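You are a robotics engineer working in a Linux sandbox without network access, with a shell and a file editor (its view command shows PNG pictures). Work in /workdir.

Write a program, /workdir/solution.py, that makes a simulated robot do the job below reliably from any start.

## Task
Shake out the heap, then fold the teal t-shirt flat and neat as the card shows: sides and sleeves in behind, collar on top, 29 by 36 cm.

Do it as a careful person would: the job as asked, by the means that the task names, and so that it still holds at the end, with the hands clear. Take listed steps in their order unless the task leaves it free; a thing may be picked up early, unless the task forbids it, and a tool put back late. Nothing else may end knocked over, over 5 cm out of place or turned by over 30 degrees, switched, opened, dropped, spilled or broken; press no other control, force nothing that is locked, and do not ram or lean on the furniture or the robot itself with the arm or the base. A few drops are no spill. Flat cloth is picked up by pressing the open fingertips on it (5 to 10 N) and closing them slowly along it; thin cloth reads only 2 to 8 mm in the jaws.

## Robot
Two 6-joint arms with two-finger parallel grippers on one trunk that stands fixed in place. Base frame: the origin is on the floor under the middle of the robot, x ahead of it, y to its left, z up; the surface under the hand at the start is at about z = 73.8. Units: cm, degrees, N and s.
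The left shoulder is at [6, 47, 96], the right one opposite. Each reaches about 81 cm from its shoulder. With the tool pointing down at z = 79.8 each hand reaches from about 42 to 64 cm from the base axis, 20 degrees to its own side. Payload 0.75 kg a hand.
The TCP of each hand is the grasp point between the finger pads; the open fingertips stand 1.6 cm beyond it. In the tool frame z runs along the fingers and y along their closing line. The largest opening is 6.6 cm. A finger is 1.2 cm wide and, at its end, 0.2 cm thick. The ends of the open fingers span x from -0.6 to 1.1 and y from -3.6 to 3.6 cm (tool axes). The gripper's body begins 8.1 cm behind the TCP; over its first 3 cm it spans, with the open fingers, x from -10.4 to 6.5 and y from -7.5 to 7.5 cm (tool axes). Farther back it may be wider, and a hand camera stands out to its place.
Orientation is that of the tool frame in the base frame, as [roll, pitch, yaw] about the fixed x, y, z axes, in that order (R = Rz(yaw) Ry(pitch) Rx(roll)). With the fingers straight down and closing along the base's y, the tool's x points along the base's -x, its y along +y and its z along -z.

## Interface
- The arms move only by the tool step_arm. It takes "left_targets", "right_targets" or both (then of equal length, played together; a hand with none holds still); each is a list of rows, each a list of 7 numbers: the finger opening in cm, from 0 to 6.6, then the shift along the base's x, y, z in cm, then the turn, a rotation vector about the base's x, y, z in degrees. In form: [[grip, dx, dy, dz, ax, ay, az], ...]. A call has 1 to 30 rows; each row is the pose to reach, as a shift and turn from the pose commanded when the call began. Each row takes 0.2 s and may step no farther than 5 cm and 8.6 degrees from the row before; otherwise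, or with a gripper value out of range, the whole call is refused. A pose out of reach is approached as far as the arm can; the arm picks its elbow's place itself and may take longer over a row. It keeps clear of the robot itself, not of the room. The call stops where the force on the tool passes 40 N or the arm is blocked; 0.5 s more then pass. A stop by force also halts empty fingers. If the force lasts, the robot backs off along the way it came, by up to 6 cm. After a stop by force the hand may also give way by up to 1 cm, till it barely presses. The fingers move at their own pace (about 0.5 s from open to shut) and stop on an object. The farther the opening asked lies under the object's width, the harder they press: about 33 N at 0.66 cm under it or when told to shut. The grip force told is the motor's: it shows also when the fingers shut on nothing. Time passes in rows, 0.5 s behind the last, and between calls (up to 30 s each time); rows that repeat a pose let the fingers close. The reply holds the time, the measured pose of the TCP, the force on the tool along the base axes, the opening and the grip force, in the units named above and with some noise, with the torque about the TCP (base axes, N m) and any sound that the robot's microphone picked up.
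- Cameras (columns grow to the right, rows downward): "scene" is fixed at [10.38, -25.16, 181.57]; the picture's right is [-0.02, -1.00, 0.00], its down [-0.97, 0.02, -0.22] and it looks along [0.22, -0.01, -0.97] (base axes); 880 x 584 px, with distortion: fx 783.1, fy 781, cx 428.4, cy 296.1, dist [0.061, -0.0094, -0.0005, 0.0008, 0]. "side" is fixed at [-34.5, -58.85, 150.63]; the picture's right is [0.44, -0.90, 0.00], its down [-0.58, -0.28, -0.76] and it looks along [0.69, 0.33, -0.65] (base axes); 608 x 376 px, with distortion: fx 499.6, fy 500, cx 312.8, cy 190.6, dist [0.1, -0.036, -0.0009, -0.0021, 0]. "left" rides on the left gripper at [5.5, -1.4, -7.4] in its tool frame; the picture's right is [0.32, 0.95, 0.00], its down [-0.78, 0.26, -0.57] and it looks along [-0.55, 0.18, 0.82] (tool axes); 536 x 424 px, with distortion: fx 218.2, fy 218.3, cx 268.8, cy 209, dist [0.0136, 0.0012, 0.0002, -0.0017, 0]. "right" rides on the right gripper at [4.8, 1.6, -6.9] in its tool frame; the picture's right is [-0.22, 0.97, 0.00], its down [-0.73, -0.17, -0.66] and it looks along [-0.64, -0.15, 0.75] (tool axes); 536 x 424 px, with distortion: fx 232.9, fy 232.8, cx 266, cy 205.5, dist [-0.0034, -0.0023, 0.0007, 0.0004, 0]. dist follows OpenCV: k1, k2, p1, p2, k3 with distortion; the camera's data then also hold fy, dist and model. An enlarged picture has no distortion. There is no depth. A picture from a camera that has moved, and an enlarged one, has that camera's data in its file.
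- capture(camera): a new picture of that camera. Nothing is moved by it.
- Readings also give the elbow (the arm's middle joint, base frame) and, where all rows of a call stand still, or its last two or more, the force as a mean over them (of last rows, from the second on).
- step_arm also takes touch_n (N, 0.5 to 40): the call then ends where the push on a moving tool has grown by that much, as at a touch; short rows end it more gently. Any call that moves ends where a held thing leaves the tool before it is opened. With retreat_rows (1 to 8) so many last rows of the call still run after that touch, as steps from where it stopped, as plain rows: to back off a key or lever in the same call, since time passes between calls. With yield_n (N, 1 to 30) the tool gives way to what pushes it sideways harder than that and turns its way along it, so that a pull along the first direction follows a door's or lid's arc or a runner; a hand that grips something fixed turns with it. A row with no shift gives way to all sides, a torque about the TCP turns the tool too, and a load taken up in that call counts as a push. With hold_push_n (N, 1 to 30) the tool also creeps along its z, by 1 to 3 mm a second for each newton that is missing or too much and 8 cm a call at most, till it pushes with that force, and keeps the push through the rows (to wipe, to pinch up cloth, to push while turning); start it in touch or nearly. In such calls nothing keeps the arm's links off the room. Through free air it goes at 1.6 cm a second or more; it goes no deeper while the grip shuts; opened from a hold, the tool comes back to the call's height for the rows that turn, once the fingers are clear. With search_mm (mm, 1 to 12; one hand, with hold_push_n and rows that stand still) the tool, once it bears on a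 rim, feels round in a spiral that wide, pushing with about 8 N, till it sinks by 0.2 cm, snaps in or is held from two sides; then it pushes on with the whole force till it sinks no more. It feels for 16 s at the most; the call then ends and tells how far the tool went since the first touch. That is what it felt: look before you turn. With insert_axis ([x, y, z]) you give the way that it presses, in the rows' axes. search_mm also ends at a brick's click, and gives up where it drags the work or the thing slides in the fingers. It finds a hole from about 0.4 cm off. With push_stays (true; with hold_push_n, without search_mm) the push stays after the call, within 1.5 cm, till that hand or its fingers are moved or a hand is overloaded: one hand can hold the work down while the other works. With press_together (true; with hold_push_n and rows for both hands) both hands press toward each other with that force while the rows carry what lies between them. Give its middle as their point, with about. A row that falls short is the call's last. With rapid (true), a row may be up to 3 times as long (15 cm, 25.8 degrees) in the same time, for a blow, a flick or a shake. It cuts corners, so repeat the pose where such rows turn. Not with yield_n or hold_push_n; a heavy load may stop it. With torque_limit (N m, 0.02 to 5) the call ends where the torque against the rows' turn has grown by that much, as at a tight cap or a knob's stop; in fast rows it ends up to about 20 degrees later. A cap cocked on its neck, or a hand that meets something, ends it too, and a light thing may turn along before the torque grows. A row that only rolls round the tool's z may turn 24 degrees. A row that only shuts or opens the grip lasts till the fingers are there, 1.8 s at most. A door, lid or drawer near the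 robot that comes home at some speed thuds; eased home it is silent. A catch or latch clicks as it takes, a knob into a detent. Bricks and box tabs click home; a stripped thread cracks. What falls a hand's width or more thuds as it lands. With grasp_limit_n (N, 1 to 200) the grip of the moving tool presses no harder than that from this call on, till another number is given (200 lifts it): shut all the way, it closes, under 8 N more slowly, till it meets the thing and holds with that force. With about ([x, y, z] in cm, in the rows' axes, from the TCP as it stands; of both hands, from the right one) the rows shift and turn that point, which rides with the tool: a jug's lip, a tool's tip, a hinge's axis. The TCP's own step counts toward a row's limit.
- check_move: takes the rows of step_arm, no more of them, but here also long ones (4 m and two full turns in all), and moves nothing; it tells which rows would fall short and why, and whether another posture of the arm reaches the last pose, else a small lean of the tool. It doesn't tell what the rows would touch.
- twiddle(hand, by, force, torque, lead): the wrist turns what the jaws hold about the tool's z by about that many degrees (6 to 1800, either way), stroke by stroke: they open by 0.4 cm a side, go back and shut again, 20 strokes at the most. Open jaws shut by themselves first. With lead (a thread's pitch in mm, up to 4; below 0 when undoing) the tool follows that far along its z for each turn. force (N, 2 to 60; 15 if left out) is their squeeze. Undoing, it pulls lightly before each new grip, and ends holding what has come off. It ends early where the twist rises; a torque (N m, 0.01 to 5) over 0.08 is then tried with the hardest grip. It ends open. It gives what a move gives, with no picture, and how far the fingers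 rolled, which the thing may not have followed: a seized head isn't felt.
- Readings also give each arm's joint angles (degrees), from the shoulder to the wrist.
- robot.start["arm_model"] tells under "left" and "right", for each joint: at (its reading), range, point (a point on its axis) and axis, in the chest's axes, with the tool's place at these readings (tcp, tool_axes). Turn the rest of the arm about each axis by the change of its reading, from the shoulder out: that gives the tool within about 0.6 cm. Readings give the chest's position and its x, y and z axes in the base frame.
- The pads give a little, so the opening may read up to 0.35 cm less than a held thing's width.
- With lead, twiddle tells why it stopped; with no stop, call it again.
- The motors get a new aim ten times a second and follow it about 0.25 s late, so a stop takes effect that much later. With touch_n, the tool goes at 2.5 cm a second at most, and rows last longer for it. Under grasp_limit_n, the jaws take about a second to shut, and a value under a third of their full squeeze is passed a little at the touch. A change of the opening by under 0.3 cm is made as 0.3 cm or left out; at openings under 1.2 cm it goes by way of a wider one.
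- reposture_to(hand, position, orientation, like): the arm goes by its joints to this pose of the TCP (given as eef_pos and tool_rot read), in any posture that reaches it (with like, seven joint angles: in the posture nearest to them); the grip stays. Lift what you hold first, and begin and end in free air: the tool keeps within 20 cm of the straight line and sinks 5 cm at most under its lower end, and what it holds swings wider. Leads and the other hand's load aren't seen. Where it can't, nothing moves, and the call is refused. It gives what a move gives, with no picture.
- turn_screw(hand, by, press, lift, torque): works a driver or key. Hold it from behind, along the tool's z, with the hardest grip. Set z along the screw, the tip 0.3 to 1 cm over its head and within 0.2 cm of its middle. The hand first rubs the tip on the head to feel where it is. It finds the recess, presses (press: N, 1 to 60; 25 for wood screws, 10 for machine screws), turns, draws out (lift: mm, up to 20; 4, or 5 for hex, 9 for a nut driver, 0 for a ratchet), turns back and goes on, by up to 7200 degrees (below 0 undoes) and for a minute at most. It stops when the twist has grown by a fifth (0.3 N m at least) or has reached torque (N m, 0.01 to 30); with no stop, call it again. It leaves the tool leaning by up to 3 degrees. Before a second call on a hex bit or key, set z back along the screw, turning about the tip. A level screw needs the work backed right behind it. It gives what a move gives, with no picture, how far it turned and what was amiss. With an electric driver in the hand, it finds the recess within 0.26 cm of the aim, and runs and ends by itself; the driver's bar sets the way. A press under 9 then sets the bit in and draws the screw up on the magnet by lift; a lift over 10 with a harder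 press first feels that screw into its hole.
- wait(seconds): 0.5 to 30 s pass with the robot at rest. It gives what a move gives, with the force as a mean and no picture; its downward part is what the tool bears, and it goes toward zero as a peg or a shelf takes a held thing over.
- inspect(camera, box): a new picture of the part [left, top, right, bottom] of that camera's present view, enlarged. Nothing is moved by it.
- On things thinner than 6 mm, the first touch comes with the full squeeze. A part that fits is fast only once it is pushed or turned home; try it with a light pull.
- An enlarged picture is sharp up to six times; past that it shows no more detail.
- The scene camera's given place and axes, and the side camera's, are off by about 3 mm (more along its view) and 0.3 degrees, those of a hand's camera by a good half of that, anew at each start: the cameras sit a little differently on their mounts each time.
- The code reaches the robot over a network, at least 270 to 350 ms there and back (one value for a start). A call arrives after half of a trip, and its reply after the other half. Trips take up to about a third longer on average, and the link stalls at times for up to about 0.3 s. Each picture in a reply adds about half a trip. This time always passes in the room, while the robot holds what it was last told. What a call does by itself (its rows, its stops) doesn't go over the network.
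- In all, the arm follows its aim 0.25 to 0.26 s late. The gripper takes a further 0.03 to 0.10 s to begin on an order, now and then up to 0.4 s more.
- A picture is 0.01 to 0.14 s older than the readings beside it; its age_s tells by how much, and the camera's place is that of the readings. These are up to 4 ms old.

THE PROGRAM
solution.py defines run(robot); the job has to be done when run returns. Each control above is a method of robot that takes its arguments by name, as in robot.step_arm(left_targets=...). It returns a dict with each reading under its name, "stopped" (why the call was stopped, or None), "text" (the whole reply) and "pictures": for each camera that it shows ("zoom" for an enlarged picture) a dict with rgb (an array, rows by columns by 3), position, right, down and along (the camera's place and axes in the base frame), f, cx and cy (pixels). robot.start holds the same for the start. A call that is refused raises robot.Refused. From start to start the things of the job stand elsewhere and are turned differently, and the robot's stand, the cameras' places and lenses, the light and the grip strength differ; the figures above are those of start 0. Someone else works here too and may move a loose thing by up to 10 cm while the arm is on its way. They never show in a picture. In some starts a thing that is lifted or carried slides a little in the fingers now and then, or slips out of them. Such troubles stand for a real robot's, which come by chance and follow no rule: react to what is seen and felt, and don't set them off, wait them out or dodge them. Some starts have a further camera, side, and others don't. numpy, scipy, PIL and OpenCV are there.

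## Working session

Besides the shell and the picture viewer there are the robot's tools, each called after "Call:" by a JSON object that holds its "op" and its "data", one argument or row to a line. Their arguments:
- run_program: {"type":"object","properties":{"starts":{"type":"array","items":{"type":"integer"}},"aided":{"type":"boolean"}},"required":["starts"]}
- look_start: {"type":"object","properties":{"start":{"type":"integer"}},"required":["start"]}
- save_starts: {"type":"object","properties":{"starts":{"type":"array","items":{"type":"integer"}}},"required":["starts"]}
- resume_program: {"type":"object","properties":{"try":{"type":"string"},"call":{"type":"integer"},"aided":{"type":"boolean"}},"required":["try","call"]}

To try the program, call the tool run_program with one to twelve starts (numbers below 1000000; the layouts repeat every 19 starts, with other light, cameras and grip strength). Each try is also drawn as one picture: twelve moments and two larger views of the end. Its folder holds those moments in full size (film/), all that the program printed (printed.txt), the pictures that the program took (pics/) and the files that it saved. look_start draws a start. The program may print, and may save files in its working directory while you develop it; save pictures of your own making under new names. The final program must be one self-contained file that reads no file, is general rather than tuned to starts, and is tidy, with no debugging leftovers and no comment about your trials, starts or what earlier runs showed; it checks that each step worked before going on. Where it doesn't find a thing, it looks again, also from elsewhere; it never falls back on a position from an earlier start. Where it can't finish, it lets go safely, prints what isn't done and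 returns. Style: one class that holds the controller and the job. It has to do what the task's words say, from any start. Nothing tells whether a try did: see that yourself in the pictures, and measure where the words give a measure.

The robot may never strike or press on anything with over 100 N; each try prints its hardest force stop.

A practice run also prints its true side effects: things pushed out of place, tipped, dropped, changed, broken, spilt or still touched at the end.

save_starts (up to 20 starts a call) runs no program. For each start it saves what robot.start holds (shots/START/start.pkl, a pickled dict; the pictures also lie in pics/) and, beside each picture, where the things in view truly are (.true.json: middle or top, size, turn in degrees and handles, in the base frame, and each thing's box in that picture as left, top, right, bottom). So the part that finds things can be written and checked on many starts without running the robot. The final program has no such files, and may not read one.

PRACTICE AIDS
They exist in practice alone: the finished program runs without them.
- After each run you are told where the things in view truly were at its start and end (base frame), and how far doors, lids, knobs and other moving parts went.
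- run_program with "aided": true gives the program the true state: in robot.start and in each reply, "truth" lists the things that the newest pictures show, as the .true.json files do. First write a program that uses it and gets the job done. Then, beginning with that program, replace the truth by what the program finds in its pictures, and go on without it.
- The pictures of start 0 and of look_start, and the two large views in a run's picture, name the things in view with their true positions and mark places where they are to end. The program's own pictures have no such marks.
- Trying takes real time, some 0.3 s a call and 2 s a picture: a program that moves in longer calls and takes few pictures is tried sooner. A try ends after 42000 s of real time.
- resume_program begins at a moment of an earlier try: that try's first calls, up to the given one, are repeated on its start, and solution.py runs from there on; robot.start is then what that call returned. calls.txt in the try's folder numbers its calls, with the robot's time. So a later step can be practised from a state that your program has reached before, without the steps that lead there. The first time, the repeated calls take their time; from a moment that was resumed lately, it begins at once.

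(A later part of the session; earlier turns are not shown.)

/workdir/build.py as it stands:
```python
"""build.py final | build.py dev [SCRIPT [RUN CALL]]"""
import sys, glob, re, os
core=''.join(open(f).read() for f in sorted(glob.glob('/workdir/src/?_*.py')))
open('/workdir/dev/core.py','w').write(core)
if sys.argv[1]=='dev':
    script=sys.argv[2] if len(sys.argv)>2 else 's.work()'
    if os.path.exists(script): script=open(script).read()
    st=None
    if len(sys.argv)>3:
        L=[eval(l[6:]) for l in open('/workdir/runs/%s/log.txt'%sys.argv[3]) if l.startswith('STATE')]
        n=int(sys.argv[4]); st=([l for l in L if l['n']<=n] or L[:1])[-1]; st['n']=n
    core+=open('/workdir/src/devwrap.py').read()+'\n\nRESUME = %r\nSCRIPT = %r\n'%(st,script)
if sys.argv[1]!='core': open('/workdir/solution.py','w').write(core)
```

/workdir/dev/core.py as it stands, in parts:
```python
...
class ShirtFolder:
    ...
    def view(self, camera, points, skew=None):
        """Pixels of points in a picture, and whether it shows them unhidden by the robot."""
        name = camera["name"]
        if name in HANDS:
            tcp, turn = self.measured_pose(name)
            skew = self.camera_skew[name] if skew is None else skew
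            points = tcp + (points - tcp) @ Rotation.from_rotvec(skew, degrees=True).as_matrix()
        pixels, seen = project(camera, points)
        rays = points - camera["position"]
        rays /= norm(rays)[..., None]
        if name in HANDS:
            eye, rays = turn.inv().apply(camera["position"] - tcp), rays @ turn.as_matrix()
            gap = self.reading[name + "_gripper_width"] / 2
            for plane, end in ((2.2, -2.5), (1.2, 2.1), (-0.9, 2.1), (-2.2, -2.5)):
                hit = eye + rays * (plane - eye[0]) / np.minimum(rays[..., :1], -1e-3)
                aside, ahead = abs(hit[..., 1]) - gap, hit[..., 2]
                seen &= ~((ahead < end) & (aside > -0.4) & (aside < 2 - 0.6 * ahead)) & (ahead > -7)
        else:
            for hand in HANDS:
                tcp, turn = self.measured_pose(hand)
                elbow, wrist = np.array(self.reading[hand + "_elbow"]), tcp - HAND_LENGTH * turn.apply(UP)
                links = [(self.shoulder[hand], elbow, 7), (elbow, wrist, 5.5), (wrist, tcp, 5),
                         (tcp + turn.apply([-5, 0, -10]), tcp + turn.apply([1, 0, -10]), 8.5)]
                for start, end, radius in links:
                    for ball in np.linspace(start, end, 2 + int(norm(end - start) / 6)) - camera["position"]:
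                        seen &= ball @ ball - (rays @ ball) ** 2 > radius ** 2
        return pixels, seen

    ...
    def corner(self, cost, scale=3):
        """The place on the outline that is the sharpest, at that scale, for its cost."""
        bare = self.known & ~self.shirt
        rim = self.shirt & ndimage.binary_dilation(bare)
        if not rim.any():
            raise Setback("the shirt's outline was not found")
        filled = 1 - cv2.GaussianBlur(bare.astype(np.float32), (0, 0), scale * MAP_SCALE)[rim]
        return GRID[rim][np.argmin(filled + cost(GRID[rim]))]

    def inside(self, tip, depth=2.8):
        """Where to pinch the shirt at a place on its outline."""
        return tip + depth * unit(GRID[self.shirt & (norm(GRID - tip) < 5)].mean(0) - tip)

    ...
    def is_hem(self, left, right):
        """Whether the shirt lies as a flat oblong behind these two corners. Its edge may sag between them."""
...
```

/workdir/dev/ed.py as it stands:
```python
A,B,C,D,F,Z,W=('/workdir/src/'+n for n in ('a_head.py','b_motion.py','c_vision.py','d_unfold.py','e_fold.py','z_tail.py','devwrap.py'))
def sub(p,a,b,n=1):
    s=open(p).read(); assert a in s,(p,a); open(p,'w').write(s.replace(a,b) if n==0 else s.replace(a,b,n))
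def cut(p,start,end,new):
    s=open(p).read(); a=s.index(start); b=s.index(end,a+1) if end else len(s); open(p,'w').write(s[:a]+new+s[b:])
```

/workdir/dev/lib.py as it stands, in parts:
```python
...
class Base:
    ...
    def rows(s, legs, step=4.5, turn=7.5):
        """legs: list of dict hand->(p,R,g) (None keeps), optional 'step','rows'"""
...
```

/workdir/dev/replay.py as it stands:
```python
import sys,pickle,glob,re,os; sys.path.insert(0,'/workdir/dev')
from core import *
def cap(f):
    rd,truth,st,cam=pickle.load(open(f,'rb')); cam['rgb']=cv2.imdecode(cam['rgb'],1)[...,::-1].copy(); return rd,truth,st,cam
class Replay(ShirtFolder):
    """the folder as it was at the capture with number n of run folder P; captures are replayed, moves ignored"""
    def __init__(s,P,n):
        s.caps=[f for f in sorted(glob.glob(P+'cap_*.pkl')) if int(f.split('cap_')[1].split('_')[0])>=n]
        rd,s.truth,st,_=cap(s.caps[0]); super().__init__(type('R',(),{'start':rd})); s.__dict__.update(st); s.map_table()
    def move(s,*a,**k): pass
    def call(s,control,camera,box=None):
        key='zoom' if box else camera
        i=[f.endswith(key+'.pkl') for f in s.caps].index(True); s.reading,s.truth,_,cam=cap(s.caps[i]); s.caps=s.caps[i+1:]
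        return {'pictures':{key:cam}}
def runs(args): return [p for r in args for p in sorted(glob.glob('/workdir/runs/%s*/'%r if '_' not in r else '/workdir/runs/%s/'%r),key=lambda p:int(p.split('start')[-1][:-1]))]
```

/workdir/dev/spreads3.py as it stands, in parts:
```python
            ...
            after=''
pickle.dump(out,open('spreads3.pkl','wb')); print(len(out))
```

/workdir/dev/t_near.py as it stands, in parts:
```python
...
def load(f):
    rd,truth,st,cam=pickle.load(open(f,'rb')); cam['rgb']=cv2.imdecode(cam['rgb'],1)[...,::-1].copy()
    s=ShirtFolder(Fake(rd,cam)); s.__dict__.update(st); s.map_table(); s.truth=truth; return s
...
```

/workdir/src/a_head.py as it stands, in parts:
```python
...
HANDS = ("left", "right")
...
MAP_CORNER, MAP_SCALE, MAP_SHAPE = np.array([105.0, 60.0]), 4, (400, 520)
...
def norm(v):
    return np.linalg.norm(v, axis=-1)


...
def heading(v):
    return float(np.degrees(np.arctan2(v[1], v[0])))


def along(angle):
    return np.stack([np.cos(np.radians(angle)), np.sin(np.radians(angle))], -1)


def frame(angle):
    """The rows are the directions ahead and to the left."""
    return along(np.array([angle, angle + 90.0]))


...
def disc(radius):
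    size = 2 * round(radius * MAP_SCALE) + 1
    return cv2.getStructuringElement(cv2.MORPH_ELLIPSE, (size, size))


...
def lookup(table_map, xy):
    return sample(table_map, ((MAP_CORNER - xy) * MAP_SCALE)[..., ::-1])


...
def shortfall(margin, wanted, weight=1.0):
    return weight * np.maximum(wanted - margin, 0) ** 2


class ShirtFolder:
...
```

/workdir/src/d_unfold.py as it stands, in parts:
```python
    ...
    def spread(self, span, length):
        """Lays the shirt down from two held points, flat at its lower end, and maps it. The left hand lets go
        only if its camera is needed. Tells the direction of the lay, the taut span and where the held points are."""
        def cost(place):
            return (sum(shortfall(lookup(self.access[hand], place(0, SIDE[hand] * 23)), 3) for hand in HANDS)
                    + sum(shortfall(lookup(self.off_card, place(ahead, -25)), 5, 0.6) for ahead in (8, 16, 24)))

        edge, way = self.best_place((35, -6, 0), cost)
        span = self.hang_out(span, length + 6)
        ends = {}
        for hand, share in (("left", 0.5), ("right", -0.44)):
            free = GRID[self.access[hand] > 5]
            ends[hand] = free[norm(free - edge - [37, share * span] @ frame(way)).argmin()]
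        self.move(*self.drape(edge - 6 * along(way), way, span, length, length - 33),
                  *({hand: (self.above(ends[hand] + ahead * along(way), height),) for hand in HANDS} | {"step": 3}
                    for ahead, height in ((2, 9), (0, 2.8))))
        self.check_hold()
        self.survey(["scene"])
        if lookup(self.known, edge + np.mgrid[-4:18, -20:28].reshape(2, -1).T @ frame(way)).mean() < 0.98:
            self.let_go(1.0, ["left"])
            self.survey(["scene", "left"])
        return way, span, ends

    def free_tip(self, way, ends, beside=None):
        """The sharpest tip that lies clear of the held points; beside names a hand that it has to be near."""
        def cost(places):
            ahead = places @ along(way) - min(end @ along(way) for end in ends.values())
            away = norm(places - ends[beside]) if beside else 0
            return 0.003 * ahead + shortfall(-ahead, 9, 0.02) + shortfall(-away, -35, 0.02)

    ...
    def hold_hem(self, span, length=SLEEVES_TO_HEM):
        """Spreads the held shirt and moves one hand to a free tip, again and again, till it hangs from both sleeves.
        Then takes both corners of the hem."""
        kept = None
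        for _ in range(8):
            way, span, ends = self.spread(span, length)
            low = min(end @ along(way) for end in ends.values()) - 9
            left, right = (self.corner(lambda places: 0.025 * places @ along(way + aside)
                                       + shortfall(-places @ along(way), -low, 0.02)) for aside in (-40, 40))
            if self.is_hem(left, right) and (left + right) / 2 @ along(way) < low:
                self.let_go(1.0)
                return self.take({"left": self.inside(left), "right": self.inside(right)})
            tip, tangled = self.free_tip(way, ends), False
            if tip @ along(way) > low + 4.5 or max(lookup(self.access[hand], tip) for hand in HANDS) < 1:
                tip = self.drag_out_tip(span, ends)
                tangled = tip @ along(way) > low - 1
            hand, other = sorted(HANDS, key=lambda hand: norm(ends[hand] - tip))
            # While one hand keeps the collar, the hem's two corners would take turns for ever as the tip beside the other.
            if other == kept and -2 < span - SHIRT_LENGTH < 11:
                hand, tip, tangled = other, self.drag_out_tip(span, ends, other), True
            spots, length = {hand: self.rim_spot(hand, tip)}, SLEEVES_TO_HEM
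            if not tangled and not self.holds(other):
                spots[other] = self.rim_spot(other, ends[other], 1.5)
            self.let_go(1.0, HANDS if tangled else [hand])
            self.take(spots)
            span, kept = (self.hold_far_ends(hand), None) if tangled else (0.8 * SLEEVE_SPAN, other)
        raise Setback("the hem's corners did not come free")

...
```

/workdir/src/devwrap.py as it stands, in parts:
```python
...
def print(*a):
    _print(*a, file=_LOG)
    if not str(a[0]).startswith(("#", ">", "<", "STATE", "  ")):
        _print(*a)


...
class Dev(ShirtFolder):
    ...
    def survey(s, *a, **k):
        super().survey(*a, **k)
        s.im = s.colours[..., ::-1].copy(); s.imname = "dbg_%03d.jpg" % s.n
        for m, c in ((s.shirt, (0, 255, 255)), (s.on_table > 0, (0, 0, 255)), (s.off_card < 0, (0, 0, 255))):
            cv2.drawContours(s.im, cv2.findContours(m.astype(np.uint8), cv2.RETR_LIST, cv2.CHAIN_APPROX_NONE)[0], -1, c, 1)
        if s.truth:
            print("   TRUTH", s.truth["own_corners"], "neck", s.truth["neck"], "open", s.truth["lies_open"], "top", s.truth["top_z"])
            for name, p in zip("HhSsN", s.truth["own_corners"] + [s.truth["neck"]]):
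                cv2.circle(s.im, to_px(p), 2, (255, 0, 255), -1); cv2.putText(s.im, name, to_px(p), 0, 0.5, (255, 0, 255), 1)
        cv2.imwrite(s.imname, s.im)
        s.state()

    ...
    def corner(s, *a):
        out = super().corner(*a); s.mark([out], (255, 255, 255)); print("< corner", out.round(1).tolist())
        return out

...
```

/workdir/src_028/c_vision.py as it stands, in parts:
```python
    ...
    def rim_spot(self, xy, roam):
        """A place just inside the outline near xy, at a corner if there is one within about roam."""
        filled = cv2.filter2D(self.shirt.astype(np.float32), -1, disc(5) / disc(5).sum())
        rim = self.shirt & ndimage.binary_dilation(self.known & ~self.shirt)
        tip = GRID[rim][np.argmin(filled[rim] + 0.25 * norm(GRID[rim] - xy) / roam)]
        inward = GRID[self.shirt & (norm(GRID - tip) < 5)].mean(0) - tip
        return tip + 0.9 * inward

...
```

View /workdir/view/a.png

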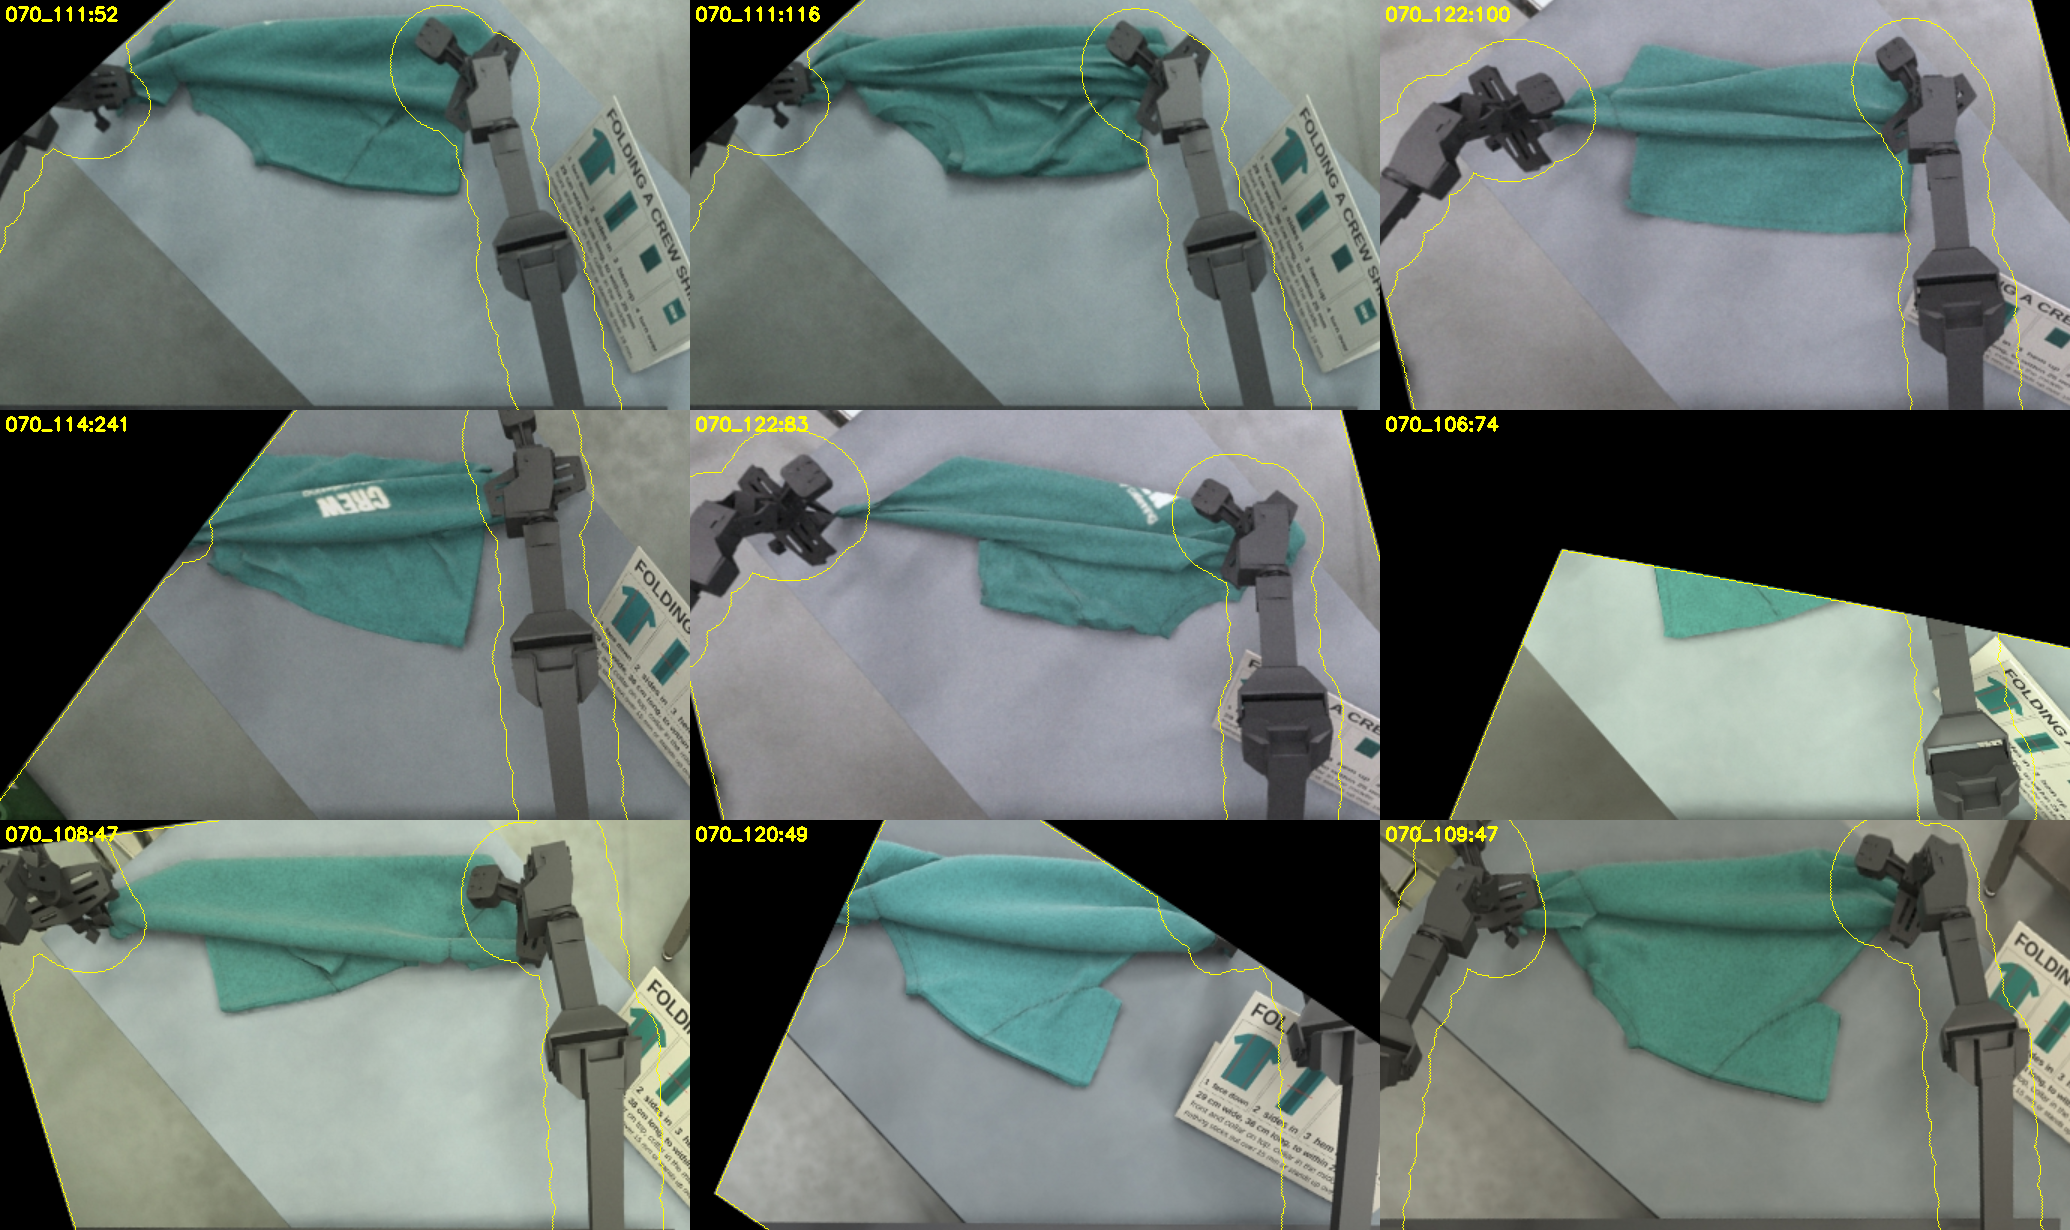

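```bash
cd /workdir; cp -r src src_070; python3 - <<'E'
import sys; sys.path.insert(0,'dev')
from ed import *
sub(C,'''                links = [(self.shoulder[hand], elbow, 7), (elbow, wrist, 5.5), (wrist, tcp, 5),
                         (tcp + turn.apply([-5, 0, -10]), tcp + turn.apply([1, 0, -10]), 8.5)]
''','''                links = [(self.shoulder[hand], elbow, 7), (elbow, (4 * elbow + wrist) / 5, 6), (elbow, wrist, 4), (wrist, tcp, 4.5),
                         (tcp + turn.apply([-5, 0, -10]), tcp + turn.apply([1, 0, -10]), 7.5)]
''')
sub(C,"2 + int(norm(end - start) / 6)","2 + int(norm(end - start) / radius)")
sub(C,'''        bare = self.known & ~self.shirt
        rim = self.shirt & ndimage.binary_dilation(bare)
''','''        rim = self.shirt & ndimage.binary_dilation(self.known & ~self.shirt)
''')
sub(C,'''        filled = 1 - cv2.GaussianBlur(bare.astype(np.float32), (0, 0), scale * MAP_SCALE)[rim]
''','''        cut_off = self.shirt & ndimage.binary_dilation(~self.known)
        hidden = ~self.known & (cv2.dilate(cut_off.astype(np.uint8), disc(8)) > 0)
        filled = cv2.GaussianBlur((self.shirt | hidden).astype(np.float32), (0, 0), scale * MAP_SCALE)[rim]
''')
sub(D,"        return way, span, ends\n","        return heading(ends[\"left\"] - ends[\"right\"]) - 90, span, ends\n")
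sub(D,"ahead = places @ along(way) - min(end @ along(way) for end in ends.values())","ahead = (places - ends[\"left\"]) @ along(way)")
sub(D,"low = min(end @ along(way) for end in ends.values()) - 9","low = ends[\"left\"] @ along(way) - 9")
E
python3 build.py core; cd dev; python3 spreads3.py 064 065 068 070 | tail -1; cat > t_tip.py <<'E'
from replay import *
D=pickle.load(open('spreads3.pkl','rb')); ims=[]
px=lambda xy: tuple(int(round(v)) for v in ((MAP_CORNER - np.asarray(xy)[:2]) * MAP_SCALE)[::-1])
for d in D:
    s=ShirtFolder.__new__(ShirtFolder); s.shirt,s.known,s.access=d['shirt'],d['known'],d['access']; ends={h:np.array(v) for h,v in d['ends'].items()}; way=heading(ends['left']-ends['right'])-90
    low = ends["left"] @ along(way) - 9
    left, right = (s.corner(lambda places: 0.025 * places @ along(way + aside) + shortfall(-places @ along(way), -low, 0.02)) for aside in (-40, 40))
    hem=d['length']>50 and s.is_hem(left, right) and (left + right) / 2 @ along(way) < low
    T=np.array(d['truth']['own_corners']+[d['truth']['neck']])[:,:2]
    lab=lambda p:''.join('%s%.0f'%('HhSsN'[i],norm(T[i]-p)) for i in np.argsort(norm(T-p))[:1])
    was=d['nxt']==['is_hemTrue']
    if hem and was: continue
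    tip=s.free_tip(way,ends); acc=[float(lookup(s.access[h],tip)) for h in HANDS]; hand=min(HANDS,key=lambda h:norm(ends[h]-tip))
    f=float(lookup(cv2.GaussianBlur(s.shirt.astype(np.float32),(0,0),20),tip))
    print(d['name'],d['length'],'%-7s %-7s'%(d['held'].get('left'),d['held'].get('right')),'HEM!! '+lab(left)+lab(right) if hem else 'WAS HEM' if was else '',hand,'->',lab(tip),'clear %.1f'%(low+9-tip@along(way)),'fill %.2f'%f,np.round(acc))
    v=d['colours'][...,::-1].copy(); cv2.circle(v,px(tip),6,(255,255,255),2)
    if d['length']<50:
        for h in HANDS: cv2.circle(v,px(s.free_tip(way,ends,h)),3,(0,0,255),2)
    for nm,p in zip('HhSsN',T): cv2.putText(v,nm,px(p),0,.5,(255,0,255),1)
    cv2.line(v,px(ends['left']),px(ends['right']),(0,255,255),1)
    cv2.putText(v,d['name'],(95,105),0,.55,(0,255,255),2); ims.append(cv2.resize(v[88:300,90:430],None,fx=.75,fy=.75,interpolation=cv2.INTER_AREA))
C=7
while len(ims)%C: ims.append(ims[0]*0)
cv2.imwrite('/workdir/view/a.png',np.vstack([np.hstack(ims[i:i+C]) for i in range(0,len(ims),C)]))
E
python3 t_tip.py
```

```text
105
064_76:63 55.0 h2      s2       left -> S2 clear 21.8 fill 0.31 [10.  7.]
064_77:51 55.0 h2      s10      left -> H3 clear 8.5 fill 0.34 [ 3. -6.]
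064_78:75 55.0 h6S6    N3S6     left -> H17 clear 18.4 fill 0.31 [8. 2.]
064_79:46 55.0 s2H7    h3S8     right -> S2 clear 24.2 fill 0.28 [-8. 17.]
064_80:47 55.0 s2H3    h3S6     right -> S3 clear 10.6 fill 0.31 [-19.  14.]
064_81:62 55.0 H5      S2N8     left -> s5 clear 12.0 fill 0.28 [ 6. -4.]
064_82:51 55.0 s1H5h8  h2       right -> S4 clear 13.8 fill 0.29 [-11.   6.]
064_83:62 55.0 h3      s3       left -> S3 clear 18.2 fill 0.31 [11. -1.]
064_85:53 55.0 S2N4    H3s3     right -> h6 clear 6.0 fill 0.49 [-9.  3.]
064_87:59 55.0 H4      S7N7s7   right -> S8 clear 5.4 fill 0.42 [-23.  13.]
065_76:55 55.0 N4S4    H5       right -> h7 clear 5.2 fill 0.36 [-20.   8.]
065_76:85 55.0 S4      H2       right -> s3 clear 13.3 fill 0.35 [-21.  10.]
065_77:52 55.0 h3      s1       left -> S2 clear 16.8 fill 0.31 [15. -7.]
065_79:48 55.0 s2      h3S7     right -> S2 clear 21.1 fill 0.28 [-11.  16.]
065_80:47 55.0 s2H5    h4       right -> S4 clear 11.8 fill 0.29 [-21.  12.]
065_81:50 55.0 h5      S2       left -> s3 clear 23.5 fill 0.29 [13.  5.]
065_82:51 55.0 s1H4    h3S5     right -> S5 clear 12.7 fill 0.29 [-10.   7.]
065_83:51 55.0 h3      s2       left -> S4 clear 20.1 fill 0.29 [13. -0.]
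065_85:64 55.0 h3      s2       left -> S5 clear 21.1 fill 0.30 [12.  4.]
065_87:60 55.0 H3      S10      right -> s2 clear 11.1 fill 0.30 [-5.  7.]
065_87:77 55.0 H3      s3       right -> S2 clear 43.2 fill 0.22 [-3.  0.]
065_87:97 55.0 H3      S1       left -> s4 clear 12.3 fill 0.27 [ 5. -1.]
065_88:75 55.0 N3      H2       left -> S2 clear 6.9 fill 0.32 [ 2. -7.]
065_88:90 55.0 S1      H2       right -> s2 clear 42.9 fill 0.28 [-1.  0.]
068_89:82 55.0 H4      S3       left -> s3 clear 14.0 fill 0.29 [ 8. -1.]
068_90:62 55.0 s3      H8       right -> S1 clear 20.8 fill 0.31 [-11.  13.]
068_93:54 55.0 S2N6    H2       right -> s2 clear 11.9 fill 0.26 [-18.   6.]
068_94:48 55.0 s2H4    h4       right -> S2 clear 18.4 fill 0.27 [-15.  12.]
068_96:49 55.0 h1      s3       left -> S3 clear 18.7 fill 0.27 [14. -3.]
068_96:117 55.0 S1N7    H2       left -> N8 clear 15.3 fill 0.39 [12. -6.]
068_96:136 55.0 N7      H2       left -> S2 clear 16.8 fill 0.36 [ 11. -13.]
068_96:142 39.0 N7      H2       left -> S2 clear 33.7 fill 0.29 [-0. -3.]
068_96:169 55.0 N5      h3       right -> H3 clear 14.1 fill 0.26 [-12.   8.]
068_96:185 55.0 N5      H2       right -> h9 clear 12.0 fill 0.31 [-15.   6.]
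068_96:192 39.0 N5      H2       right -> h1 clear 27.9 fill 0.27 [-13.   7.]
068_96:223 55.0 s2      h3      HEM!! N8S2 right -> S2 clear 18.0 fill 0.30 [-9. 10.]
068_98:48 55.0 s0H6    h4       right -> S1 clear 11.3 fill 0.33 [-15.  16.]
068_99:61 55.0 S3      H3       right -> s2 clear 23.4 fill 0.29 [-14.  13.]
070_106:74 55.0 H4      S3       left -> s3 clear 18.8 fill 0.26 [9. 5.]
070_108:47 55.0 h4      s2       left -> S3 clear 13.9 fill 0.29 [11. -6.]
070_109:47 55.0 s3H4    h3S7     right -> S3 clear 29.0 fill 0.28 [-7. 13.]
070_111:52 55.0 s1H7    h4       right -> S2 clear 15.0 fill 0.28 [-16.   9.]
070_111:70 55.0 N6      h4       left -> s2 clear 11.5 fill 0.37 [10. -8.]
070_111:77 39.0 N6      h4       left -> s2 clear 32.6 fill 0.31 [-4. -4.]
070_111:116 55.0 S4N8    H3       left -> N7 clear 11.7 fill 0.38 [ 5. -4.]
070_111:133 55.0 N7      H3       left -> S8 clear 8.8 fill 0.37 [ 3. -5.]
070_111:140 39.0 N7      H3       left -> S4 clear 24.3 fill 0.38 [ 3. -4.]
070_114:54 55.0 S2N6    H1       left -> N8 clear 6.9 fill 0.35 [ 1. -4.]
070_114:61 39.0 S2N6    H1       right -> s6 clear 10.3 fill 0.35 [-20.  13.]
070_114:136 55.0 N4      h3H3     left -> s12 clear 11.7 fill 0.39 [ 4. -0.]
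070_114:155 55.0 s10     h3H3     right -> S2 clear 14.6 fill 0.29 [-15.  15.]
070_114:241 59.0 S10     s4      HEM!! h3H1 right -> H1 clear 22.3 fill 0.28 [-14.  13.]
070_114:260 55.0 S10     H2       right -> s4 clear 13.3 fill 0.29 [-15.  16.]
070_114:267 39.0 S10     H2       right -> s2 clear 33.1 fill 0.29 [-5.  9.]
070_120:49 55.0 s2H5    h3S6     right -> S2 clear 24.9 fill 0.29 [-2.  9.]
070_122:49 55.0 S2h3    s5       left -> H1 clear 10.9 fill 0.29 [2. 4.]
070_122:64 55.0 H2      s5       right -> S4 clear 28.8 fill 0.34 [-14.  -1.]
070_122:83 55.0 H2      S11      left -> s5 clear 11.8 fill 0.31 [4. 3.]
070_122:100 55.0 s2      S11     HEM!! H0h2 left -> H0 clear 13.7 fill 0.28 [11. -2.]
070_122:117 55.0 H3      S11      left -> s3 clear 13.4 fill 0.27 [3. 7.]
070_122:124 39.0 H3      S11      left -> s4 clear 28.2 fill 0.27 [10. 10.]
070_122:154 55.0 h2      N12      right -> S3 clear 5.2 fill 0.45 [-9.  8.]
070_122:161 39.0 h2      N12      left -> H2 clear 23.5 fill 0.33 [12. 10.]
070_122:178 55.0 H2      N12      left -> h6 clear 8.8 fill 0.23 [ 11. -10.]
070_122:195 55.0 h5      N12      right -> S3 clear 11.9 fill 0.30 [-4. 12.]
070_139:74 55.0 h3      N1S6     right -> s1 clear 11.0 fill 0.34 [-15.   5.]
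070_139:91 39.0 h3      N1S6     left -> H4 clear 28.7 fill 0.28 [-1. -7.]
070_139:113 55.0 H2      N1S6     left -> h4 clear 5.2 fill 0.35 [ 2. -9.]
070_139:131 39.0 H1      N1S6     left -> h5 clear 22.1 fill 0.29 [11. -1.]
070_139:152 55.0 h4      N1S6     left -> H4 clear 12.9 fill 0.25 [ 13. -12.]
070_139:168 39.0 h4      N1S6     left -> H4 clear 26.5 fill 0.26 [ 2. -7.]
```

View /workdir/view/a.png

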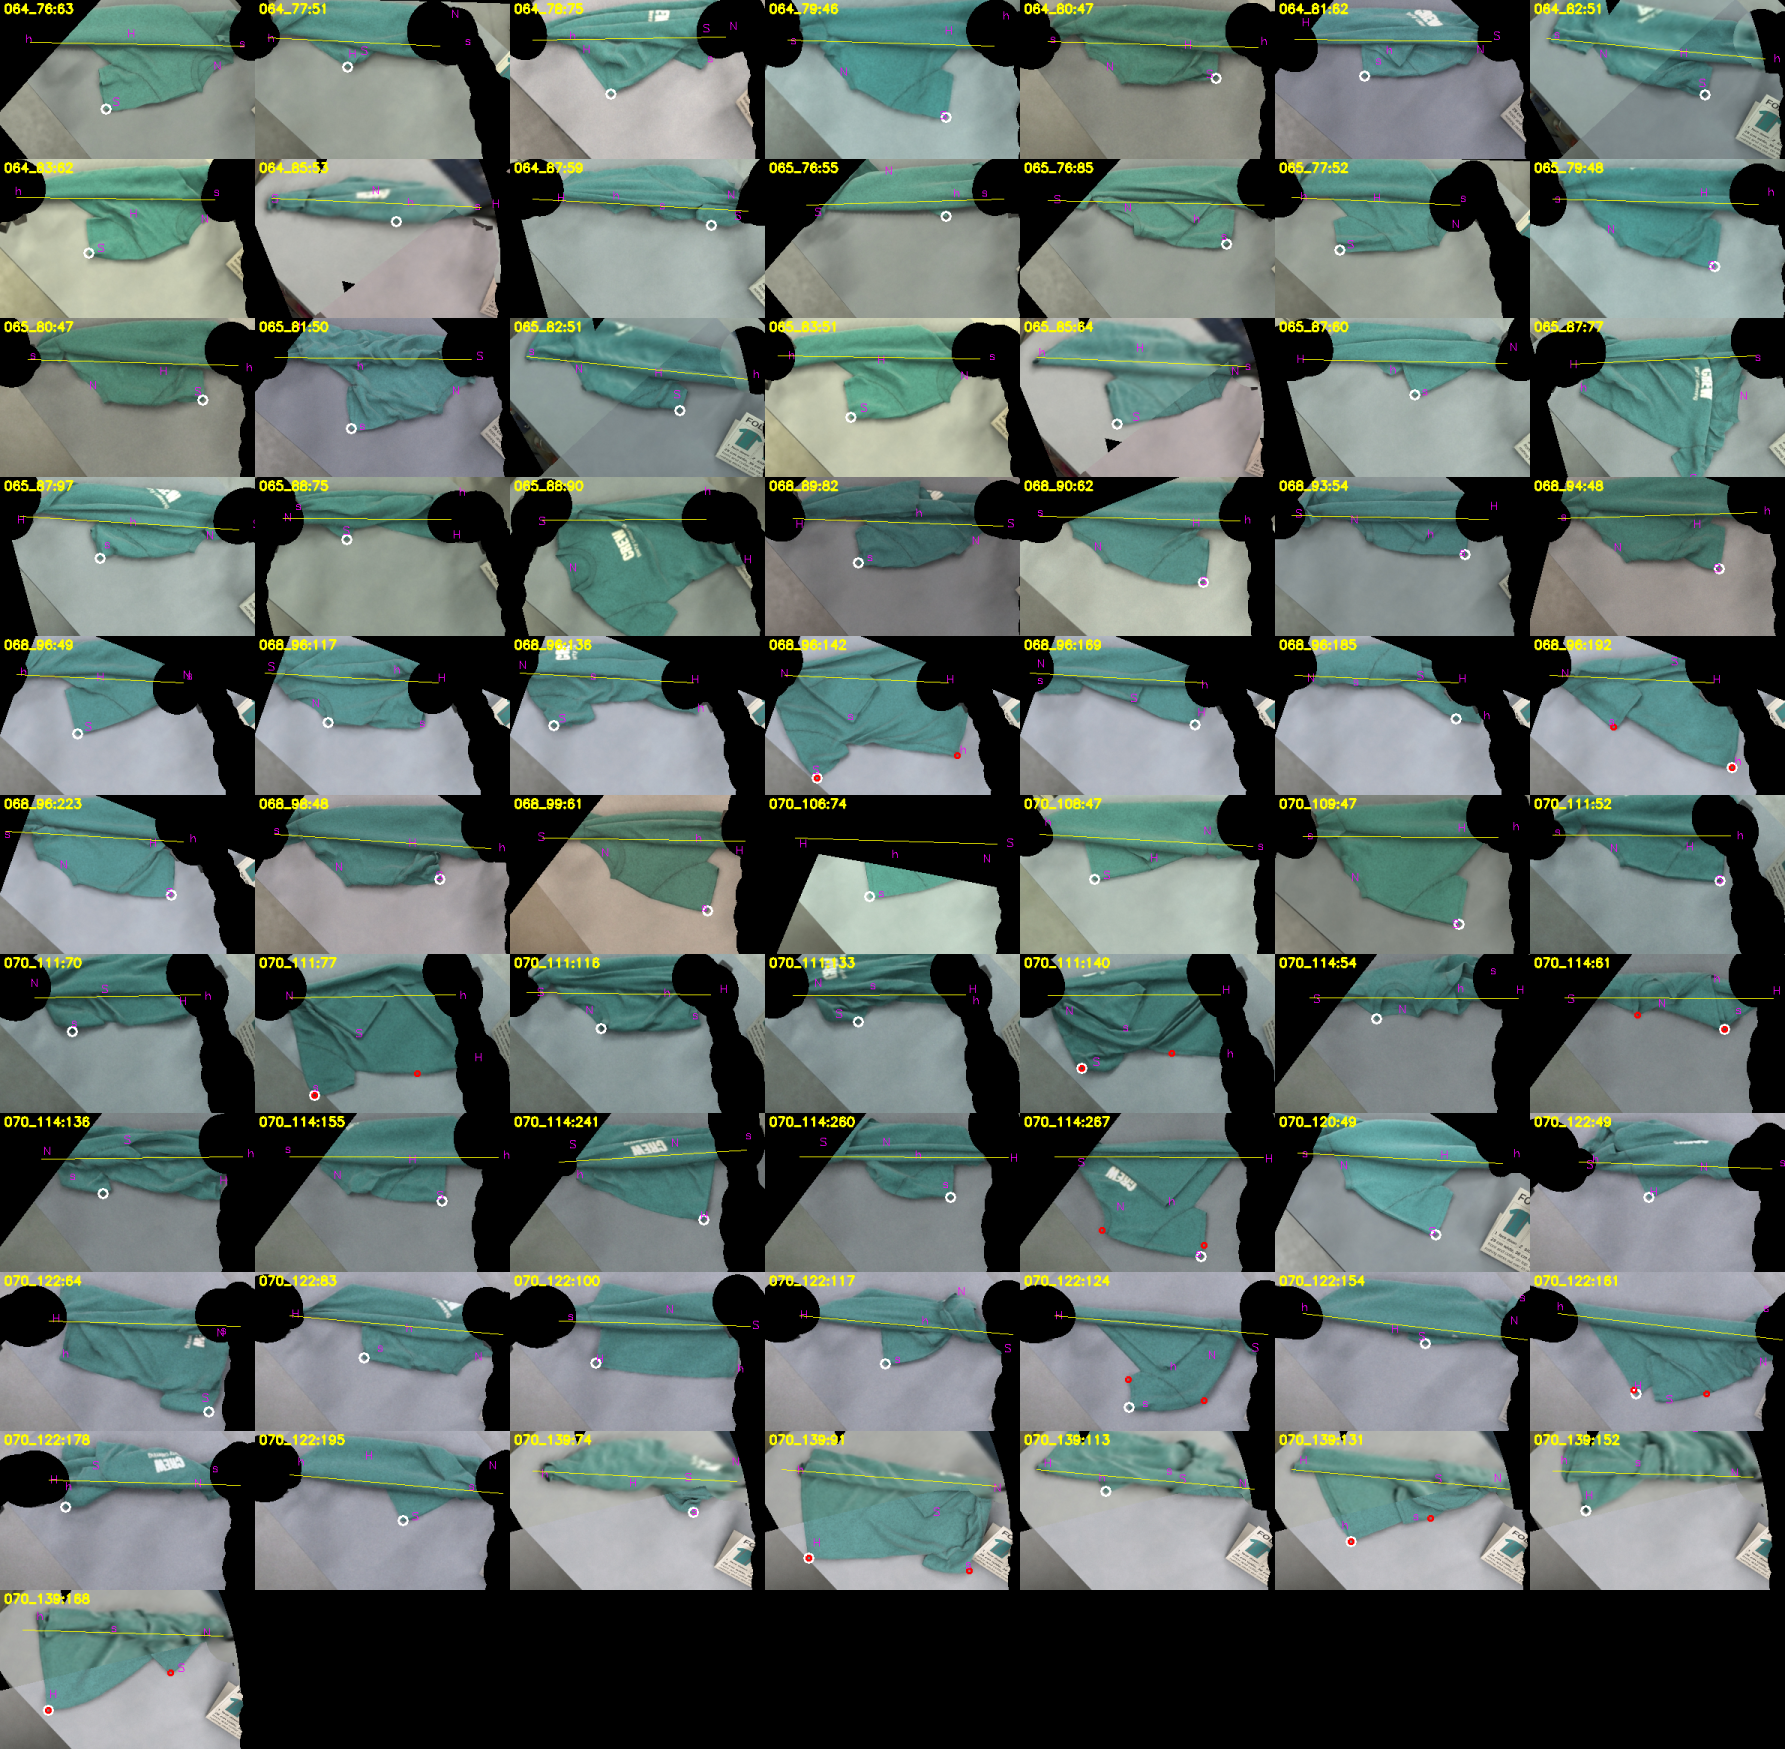

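```bash
cd /workdir/dev; cat > t_hem.py <<'E'
from replay import *
D=pickle.load(open('spreads3.pkl','rb')); rows=[]
for d in D:
    if d['length']<50: continue
    s=ShirtFolder.__new__(ShirtFolder); s.shirt,s.known,s.access=d['shirt'],d['known'],d['access']; ends={h:np.array(v) for h,v in d['ends'].items()}; way=heading(ends['left']-ends['right'])-90
    low = ends["left"] @ along(way) - 9
    left, right = (s.corner(lambda places: 0.025 * places @ along(way + aside) + shortfall(-places @ along(way), -low, 0.02)) for aside in (-40, 40))
    T=np.array(d['truth']['own_corners']+[d['truth']['neck']])[:,:2]
    lab=lambda p:''.join('%s%.0f'%('HhSsN'[i],norm(T[i]-p)) for i in np.argsort(norm(T-p))[:1])
    width = norm(left - right); local = np.mgrid[-9:14, -30:31].reshape(2, -1).T
    ahead, within = local[:, 0], width / 2 - abs(local[:, 1]); places = (left + right) / 2 + local @ frame(heading(left - right) - 90)
    inner = places[np.minimum(ahead, within) > 2.5]; outer = places[(np.minimum(ahead + 0.15 * within, within) < -2.5) & (ahead < 10)]
    if width<33: continue
    B=cv2.GaussianBlur(s.shirt.astype(np.float32),(0,0),20)
    rows.append((lab(left)[0] in 'Hh' and lab(right)[0] in 'Hh',width,'%s %s %s w %.1f outer %.3f inner %.2f known %.2f fill %.2f %.2f clear %.0f %.0f acc %.0f %.0f %s'%(d['name'],lab(left),lab(right),width,lookup(s.shirt,outer).mean(),lookup(s.shirt,inner).mean(),lookup(s.known,inner).mean(),lookup(B,left),lookup(B,right),low+9-left@along(way),low+9-right@along(way),lookup(s.access['left'],s.inside(left)),lookup(s.access['right'],s.inside(right)),s.is_hem(left,right))))
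for r in sorted(rows): print(r[2])
E
python3 t_hem.py
```

```text
064_79:46 N6 S2 w 33.1 outer 0.057 inner 1.00 known 1.00 fill 0.39 0.28 clear 16 24 acc 7 19 False
064_83:62 S3 N8 w 33.2 outer 0.023 inner 1.00 known 1.00 fill 0.31 0.38 clear 18 15 acc 8 9 False
065_83:51 S4 N8 w 33.2 outer 0.017 inner 1.00 known 1.00 fill 0.29 0.35 clear 20 14 acc 10 10 False
070_111:52 N6 S2 w 33.4 outer 0.049 inner 0.96 known 0.96 fill 0.37 0.28 clear 10 15 acc 2 10 False
068_90:62 N6 S1 w 33.4 outer 0.068 inner 1.00 known 1.00 fill 0.40 0.31 clear 15 21 acc 7 15 False
070_109:47 N7 S3 w 33.5 outer 0.038 inner 1.00 known 1.00 fill 0.37 0.28 clear 20 29 acc 10 16 False
068_89:82 s3 N5 w 33.6 outer 0.040 inner 1.00 known 1.00 fill 0.29 0.40 clear 14 10 acc 5 13 False
070_120:49 N7 S2 w 33.8 outer 0.049 inner 1.00 known 1.00 fill 0.36 0.29 clear 11 25 acc 7 10 False
064_81:62 s5 N5 w 34.0 outer 0.021 inner 1.00 known 1.00 fill 0.28 0.38 clear 12 8 acc 3 9 False
068_99:61 N8 s2 w 34.2 outer 0.054 inner 1.00 known 1.00 fill 0.38 0.29 clear 13 23 acc 2 14 False
065_85:64 S5 N8 w 36.0 outer 0.035 inner 1.00 known 1.00 fill 0.30 0.37 clear 21 10 acc 9 10 False
070_111:70 s2 H5 w 37.8 outer 0.046 inner 0.98 known 0.98 fill 0.37 0.26 clear 11 8 acc 7 8 False
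064_87:59 h5 S2 w 38.7 outer 0.110 inner 0.99 known 1.00 fill 0.38 0.32 clear 3 5 acc -5 11 False
065_76:55 S2 h7 w 42.3 outer 0.081 inner 0.93 known 0.93 fill 0.12 0.36 clear 5 5 acc 5 5 False
068_96:117 N7 s2 w 45.1 outer 0.048 inner 0.92 known 0.92 fill 0.39 0.25 clear 8 14 acc 8 11 False
068_96:223 N8 S2 w 45.8 outer 0.031 inner 1.00 known 1.00 fill 0.37 0.30 clear 9 18 acc 8 11 True
070_114:136 s3 H8 w 46.0 outer 0.089 inner 0.99 known 1.00 fill 0.31 0.42 clear 9 14 acc 7 11 False
070_139:113 h4 N5 w 46.3 outer 0.064 inner 0.92 known 1.00 fill 0.35 0.26 clear 5 4 acc -0 4 False
070_122:178 h6 N6 w 47.6 outer 0.006 inner 0.80 known 1.00 fill 0.23 0.23 clear 9 5 acc 8 8 False
068_96:136 S2 h1 w 48.1 outer 0.024 inner 0.67 known 0.83 fill 0.37 0.06 clear 17 10 acc 13 6 False
068_96:169 s5 H3 w 50.8 outer 0.000 inner 0.92 known 0.98 fill 0.22 0.26 clear 6 14 acc 8 8 False
070_122:64 h1 S4 w 52.5 outer 0.000 inner 1.00 known 1.00 fill 0.28 0.34 clear 13 29 acc 11 0 False
064_85:53 S3 h12 w 56.6 outer 0.000 inner 0.69 known 1.00 fill 0.18 0.39 clear 4 5 acc 7 7 False
070_106:161 h3 H5 w 40.9 outer 0.000 inner 1.00 known 1.00 fill 0.32 0.35 clear 22 31 acc 10 8 True
070_114:241 h3 H1 w 42.0 outer 0.016 inner 1.00 known 1.00 fill 0.36 0.28 clear 8 22 acc 5 14 True
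065_80:66 H2 h1 w 43.4 outer 0.000 inner 1.00 known 1.00 fill 0.34 0.28 clear 18 15 acc 8 8 True
068_96:65 h0 H3 w 43.9 outer 0.000 inner 1.00 known 1.00 fill 0.30 0.34 clear 31 26 acc 7 9 True
065_88:106 h1 H2 w 43.9 outer 0.000 inner 1.00 known 1.00 fill 0.29 0.29 clear 29 19 acc 16 -0 True
065_82:70 H2 h0 w 44.4 outer 0.000 inner 1.00 known 1.00 fill 0.32 0.28 clear 17 33 acc 14 1 True
065_77:69 h1 H1 w 44.5 outer 0.000 inner 1.00 known 1.00 fill 0.31 0.30 clear 25 23 acc 9 9 True
065_83:68 h1 H1 w 44.5 outer 0.000 inner 1.00 known 1.00 fill 0.30 0.32 clear 29 28 acc 7 7 True
068_89:99 H1 h1 w 44.7 outer 0.000 inner 1.00 known 1.00 fill 0.29 0.35 clear 25 20 acc 7 11 True
068_96:240 H0 h2 w 44.9 outer 0.000 inner 1.00 known 1.00 fill 0.28 0.35 clear 32 23 acc 6 7 True
070_109:64 H1 h0 w 45.3 outer 0.000 inner 1.00 known 1.00 fill 0.28 0.34 clear 30 26 acc 8 11 True
065_87:116 H1 h0 w 45.4 outer 0.000 inner 1.00 known 1.00 fill 0.28 0.34 clear 21 17 acc 10 11 True
065_81:70 H1 h1 w 45.4 outer 0.000 inner 1.00 known 1.00 fill 0.30 0.32 clear 29 23 acc 7 4 True
070_120:66 H1 h0 w 45.5 outer 0.000 inner 1.00 known 1.00 fill 0.31 0.28 clear 18 25 acc 10 3 True
065_76:102 h1 H0 w 45.5 outer 0.000 inner 1.00 known 1.00 fill 0.30 0.27 clear 21 23 acc 10 2 True
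068_95:79 H1 h1 w 45.6 outer 0.000 inner 1.00 known 1.00 fill 0.28 0.32 clear 21 18 acc 7 9 True
065_85:85 h4 H1 w 45.6 outer 0.000 inner 1.00 known 1.00 fill 0.30 0.29 clear 27 29 acc 9 4 True
068_98:67 H0 h1 w 45.7 outer 0.000 inner 1.00 known 1.00 fill 0.34 0.25 clear 19 21 acc 13 12 True
070_122:100 H0 h2 w 45.7 outer 0.000 inner 1.00 known 1.00 fill 0.28 0.30 clear 14 17 acc 8 3 True
070_139:244 H0 h1 w 46.2 outer 0.000 inner 1.00 known 1.00 fill 0.26 0.29 clear 24 28 acc 6 1 True
070_113:48 h1 H1 w 46.3 outer 0.000 inner 1.00 known 1.00 fill 0.29 0.28 clear 28 27 acc 7 6 True
068_91:49 H1 h0 w 46.5 outer 0.000 inner 1.00 known 1.00 fill 0.30 0.28 clear 25 24 acc 5 12 True
068_92:47 H1 h0 w 46.5 outer 0.000 inner 1.00 known 1.00 fill 0.33 0.30 clear 25 25 acc 6 9 True
064_86:53 h0 H0 w 46.6 outer 0.000 inner 1.00 known 1.00 fill 0.28 0.29 clear 25 23 acc 9 9 True
065_83:107 h1 H1 w 46.7 outer 0.000 inner 1.00 known 1.00 fill 0.29 0.29 clear 19 26 acc 13 5 True
065_78:73 h1 H0 w 46.8 outer 0.000 inner 1.00 known 1.00 fill 0.28 0.29 clear 27 29 acc 5 6 True
064_84:47 h1 H1 w 46.8 outer 0.000 inner 1.00 known 1.00 fill 0.29 0.28 clear 22 28 acc 7 3 True
068_97:48 h0 H1 w 46.8 outer 0.000 inner 1.00 known 1.00 fill 0.29 0.27 clear 25 28 acc 5 7 True
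068_99:78 h1 H1 w 46.8 outer 0.000 inner 1.00 known 1.00 fill 0.32 0.25 clear 25 27 acc 8 8 True
065_79:65 H1 h0 w 47.0 outer 0.000 inner 1.00 known 1.00 fill 0.28 0.26 clear 25 23 acc 8 12 True
070_108:67 h1 H1 w 47.0 outer 0.000 inner 1.00 known 1.00 fill 0.31 0.27 clear 28 24 acc 7 8 True
068_90:81 H1 h1 w 47.0 outer 0.000 inner 1.00 known 1.00 fill 0.28 0.28 clear 31 28 acc 7 10 True
070_106:91 H0 h0 w 47.1 outer 0.000 inner 0.97 known 0.97 fill 0.26 0.28 clear 28 25 acc 6 6 True
068_93:73 h1 H0 w 47.4 outer 0.000 inner 1.00 known 1.00 fill 0.29 0.27 clear 23 28 acc 10 9 True
070_114:171 H1 h0 w 47.4 outer 0.000 inner 1.00 known 1.00 fill 0.28 0.26 clear 18 22 acc 7 12 True
068_94:67 H2 h1 w 47.6 outer 0.000 inner 1.00 known 1.00 fill 0.28 0.27 clear 25 23 acc 7 6 True
```

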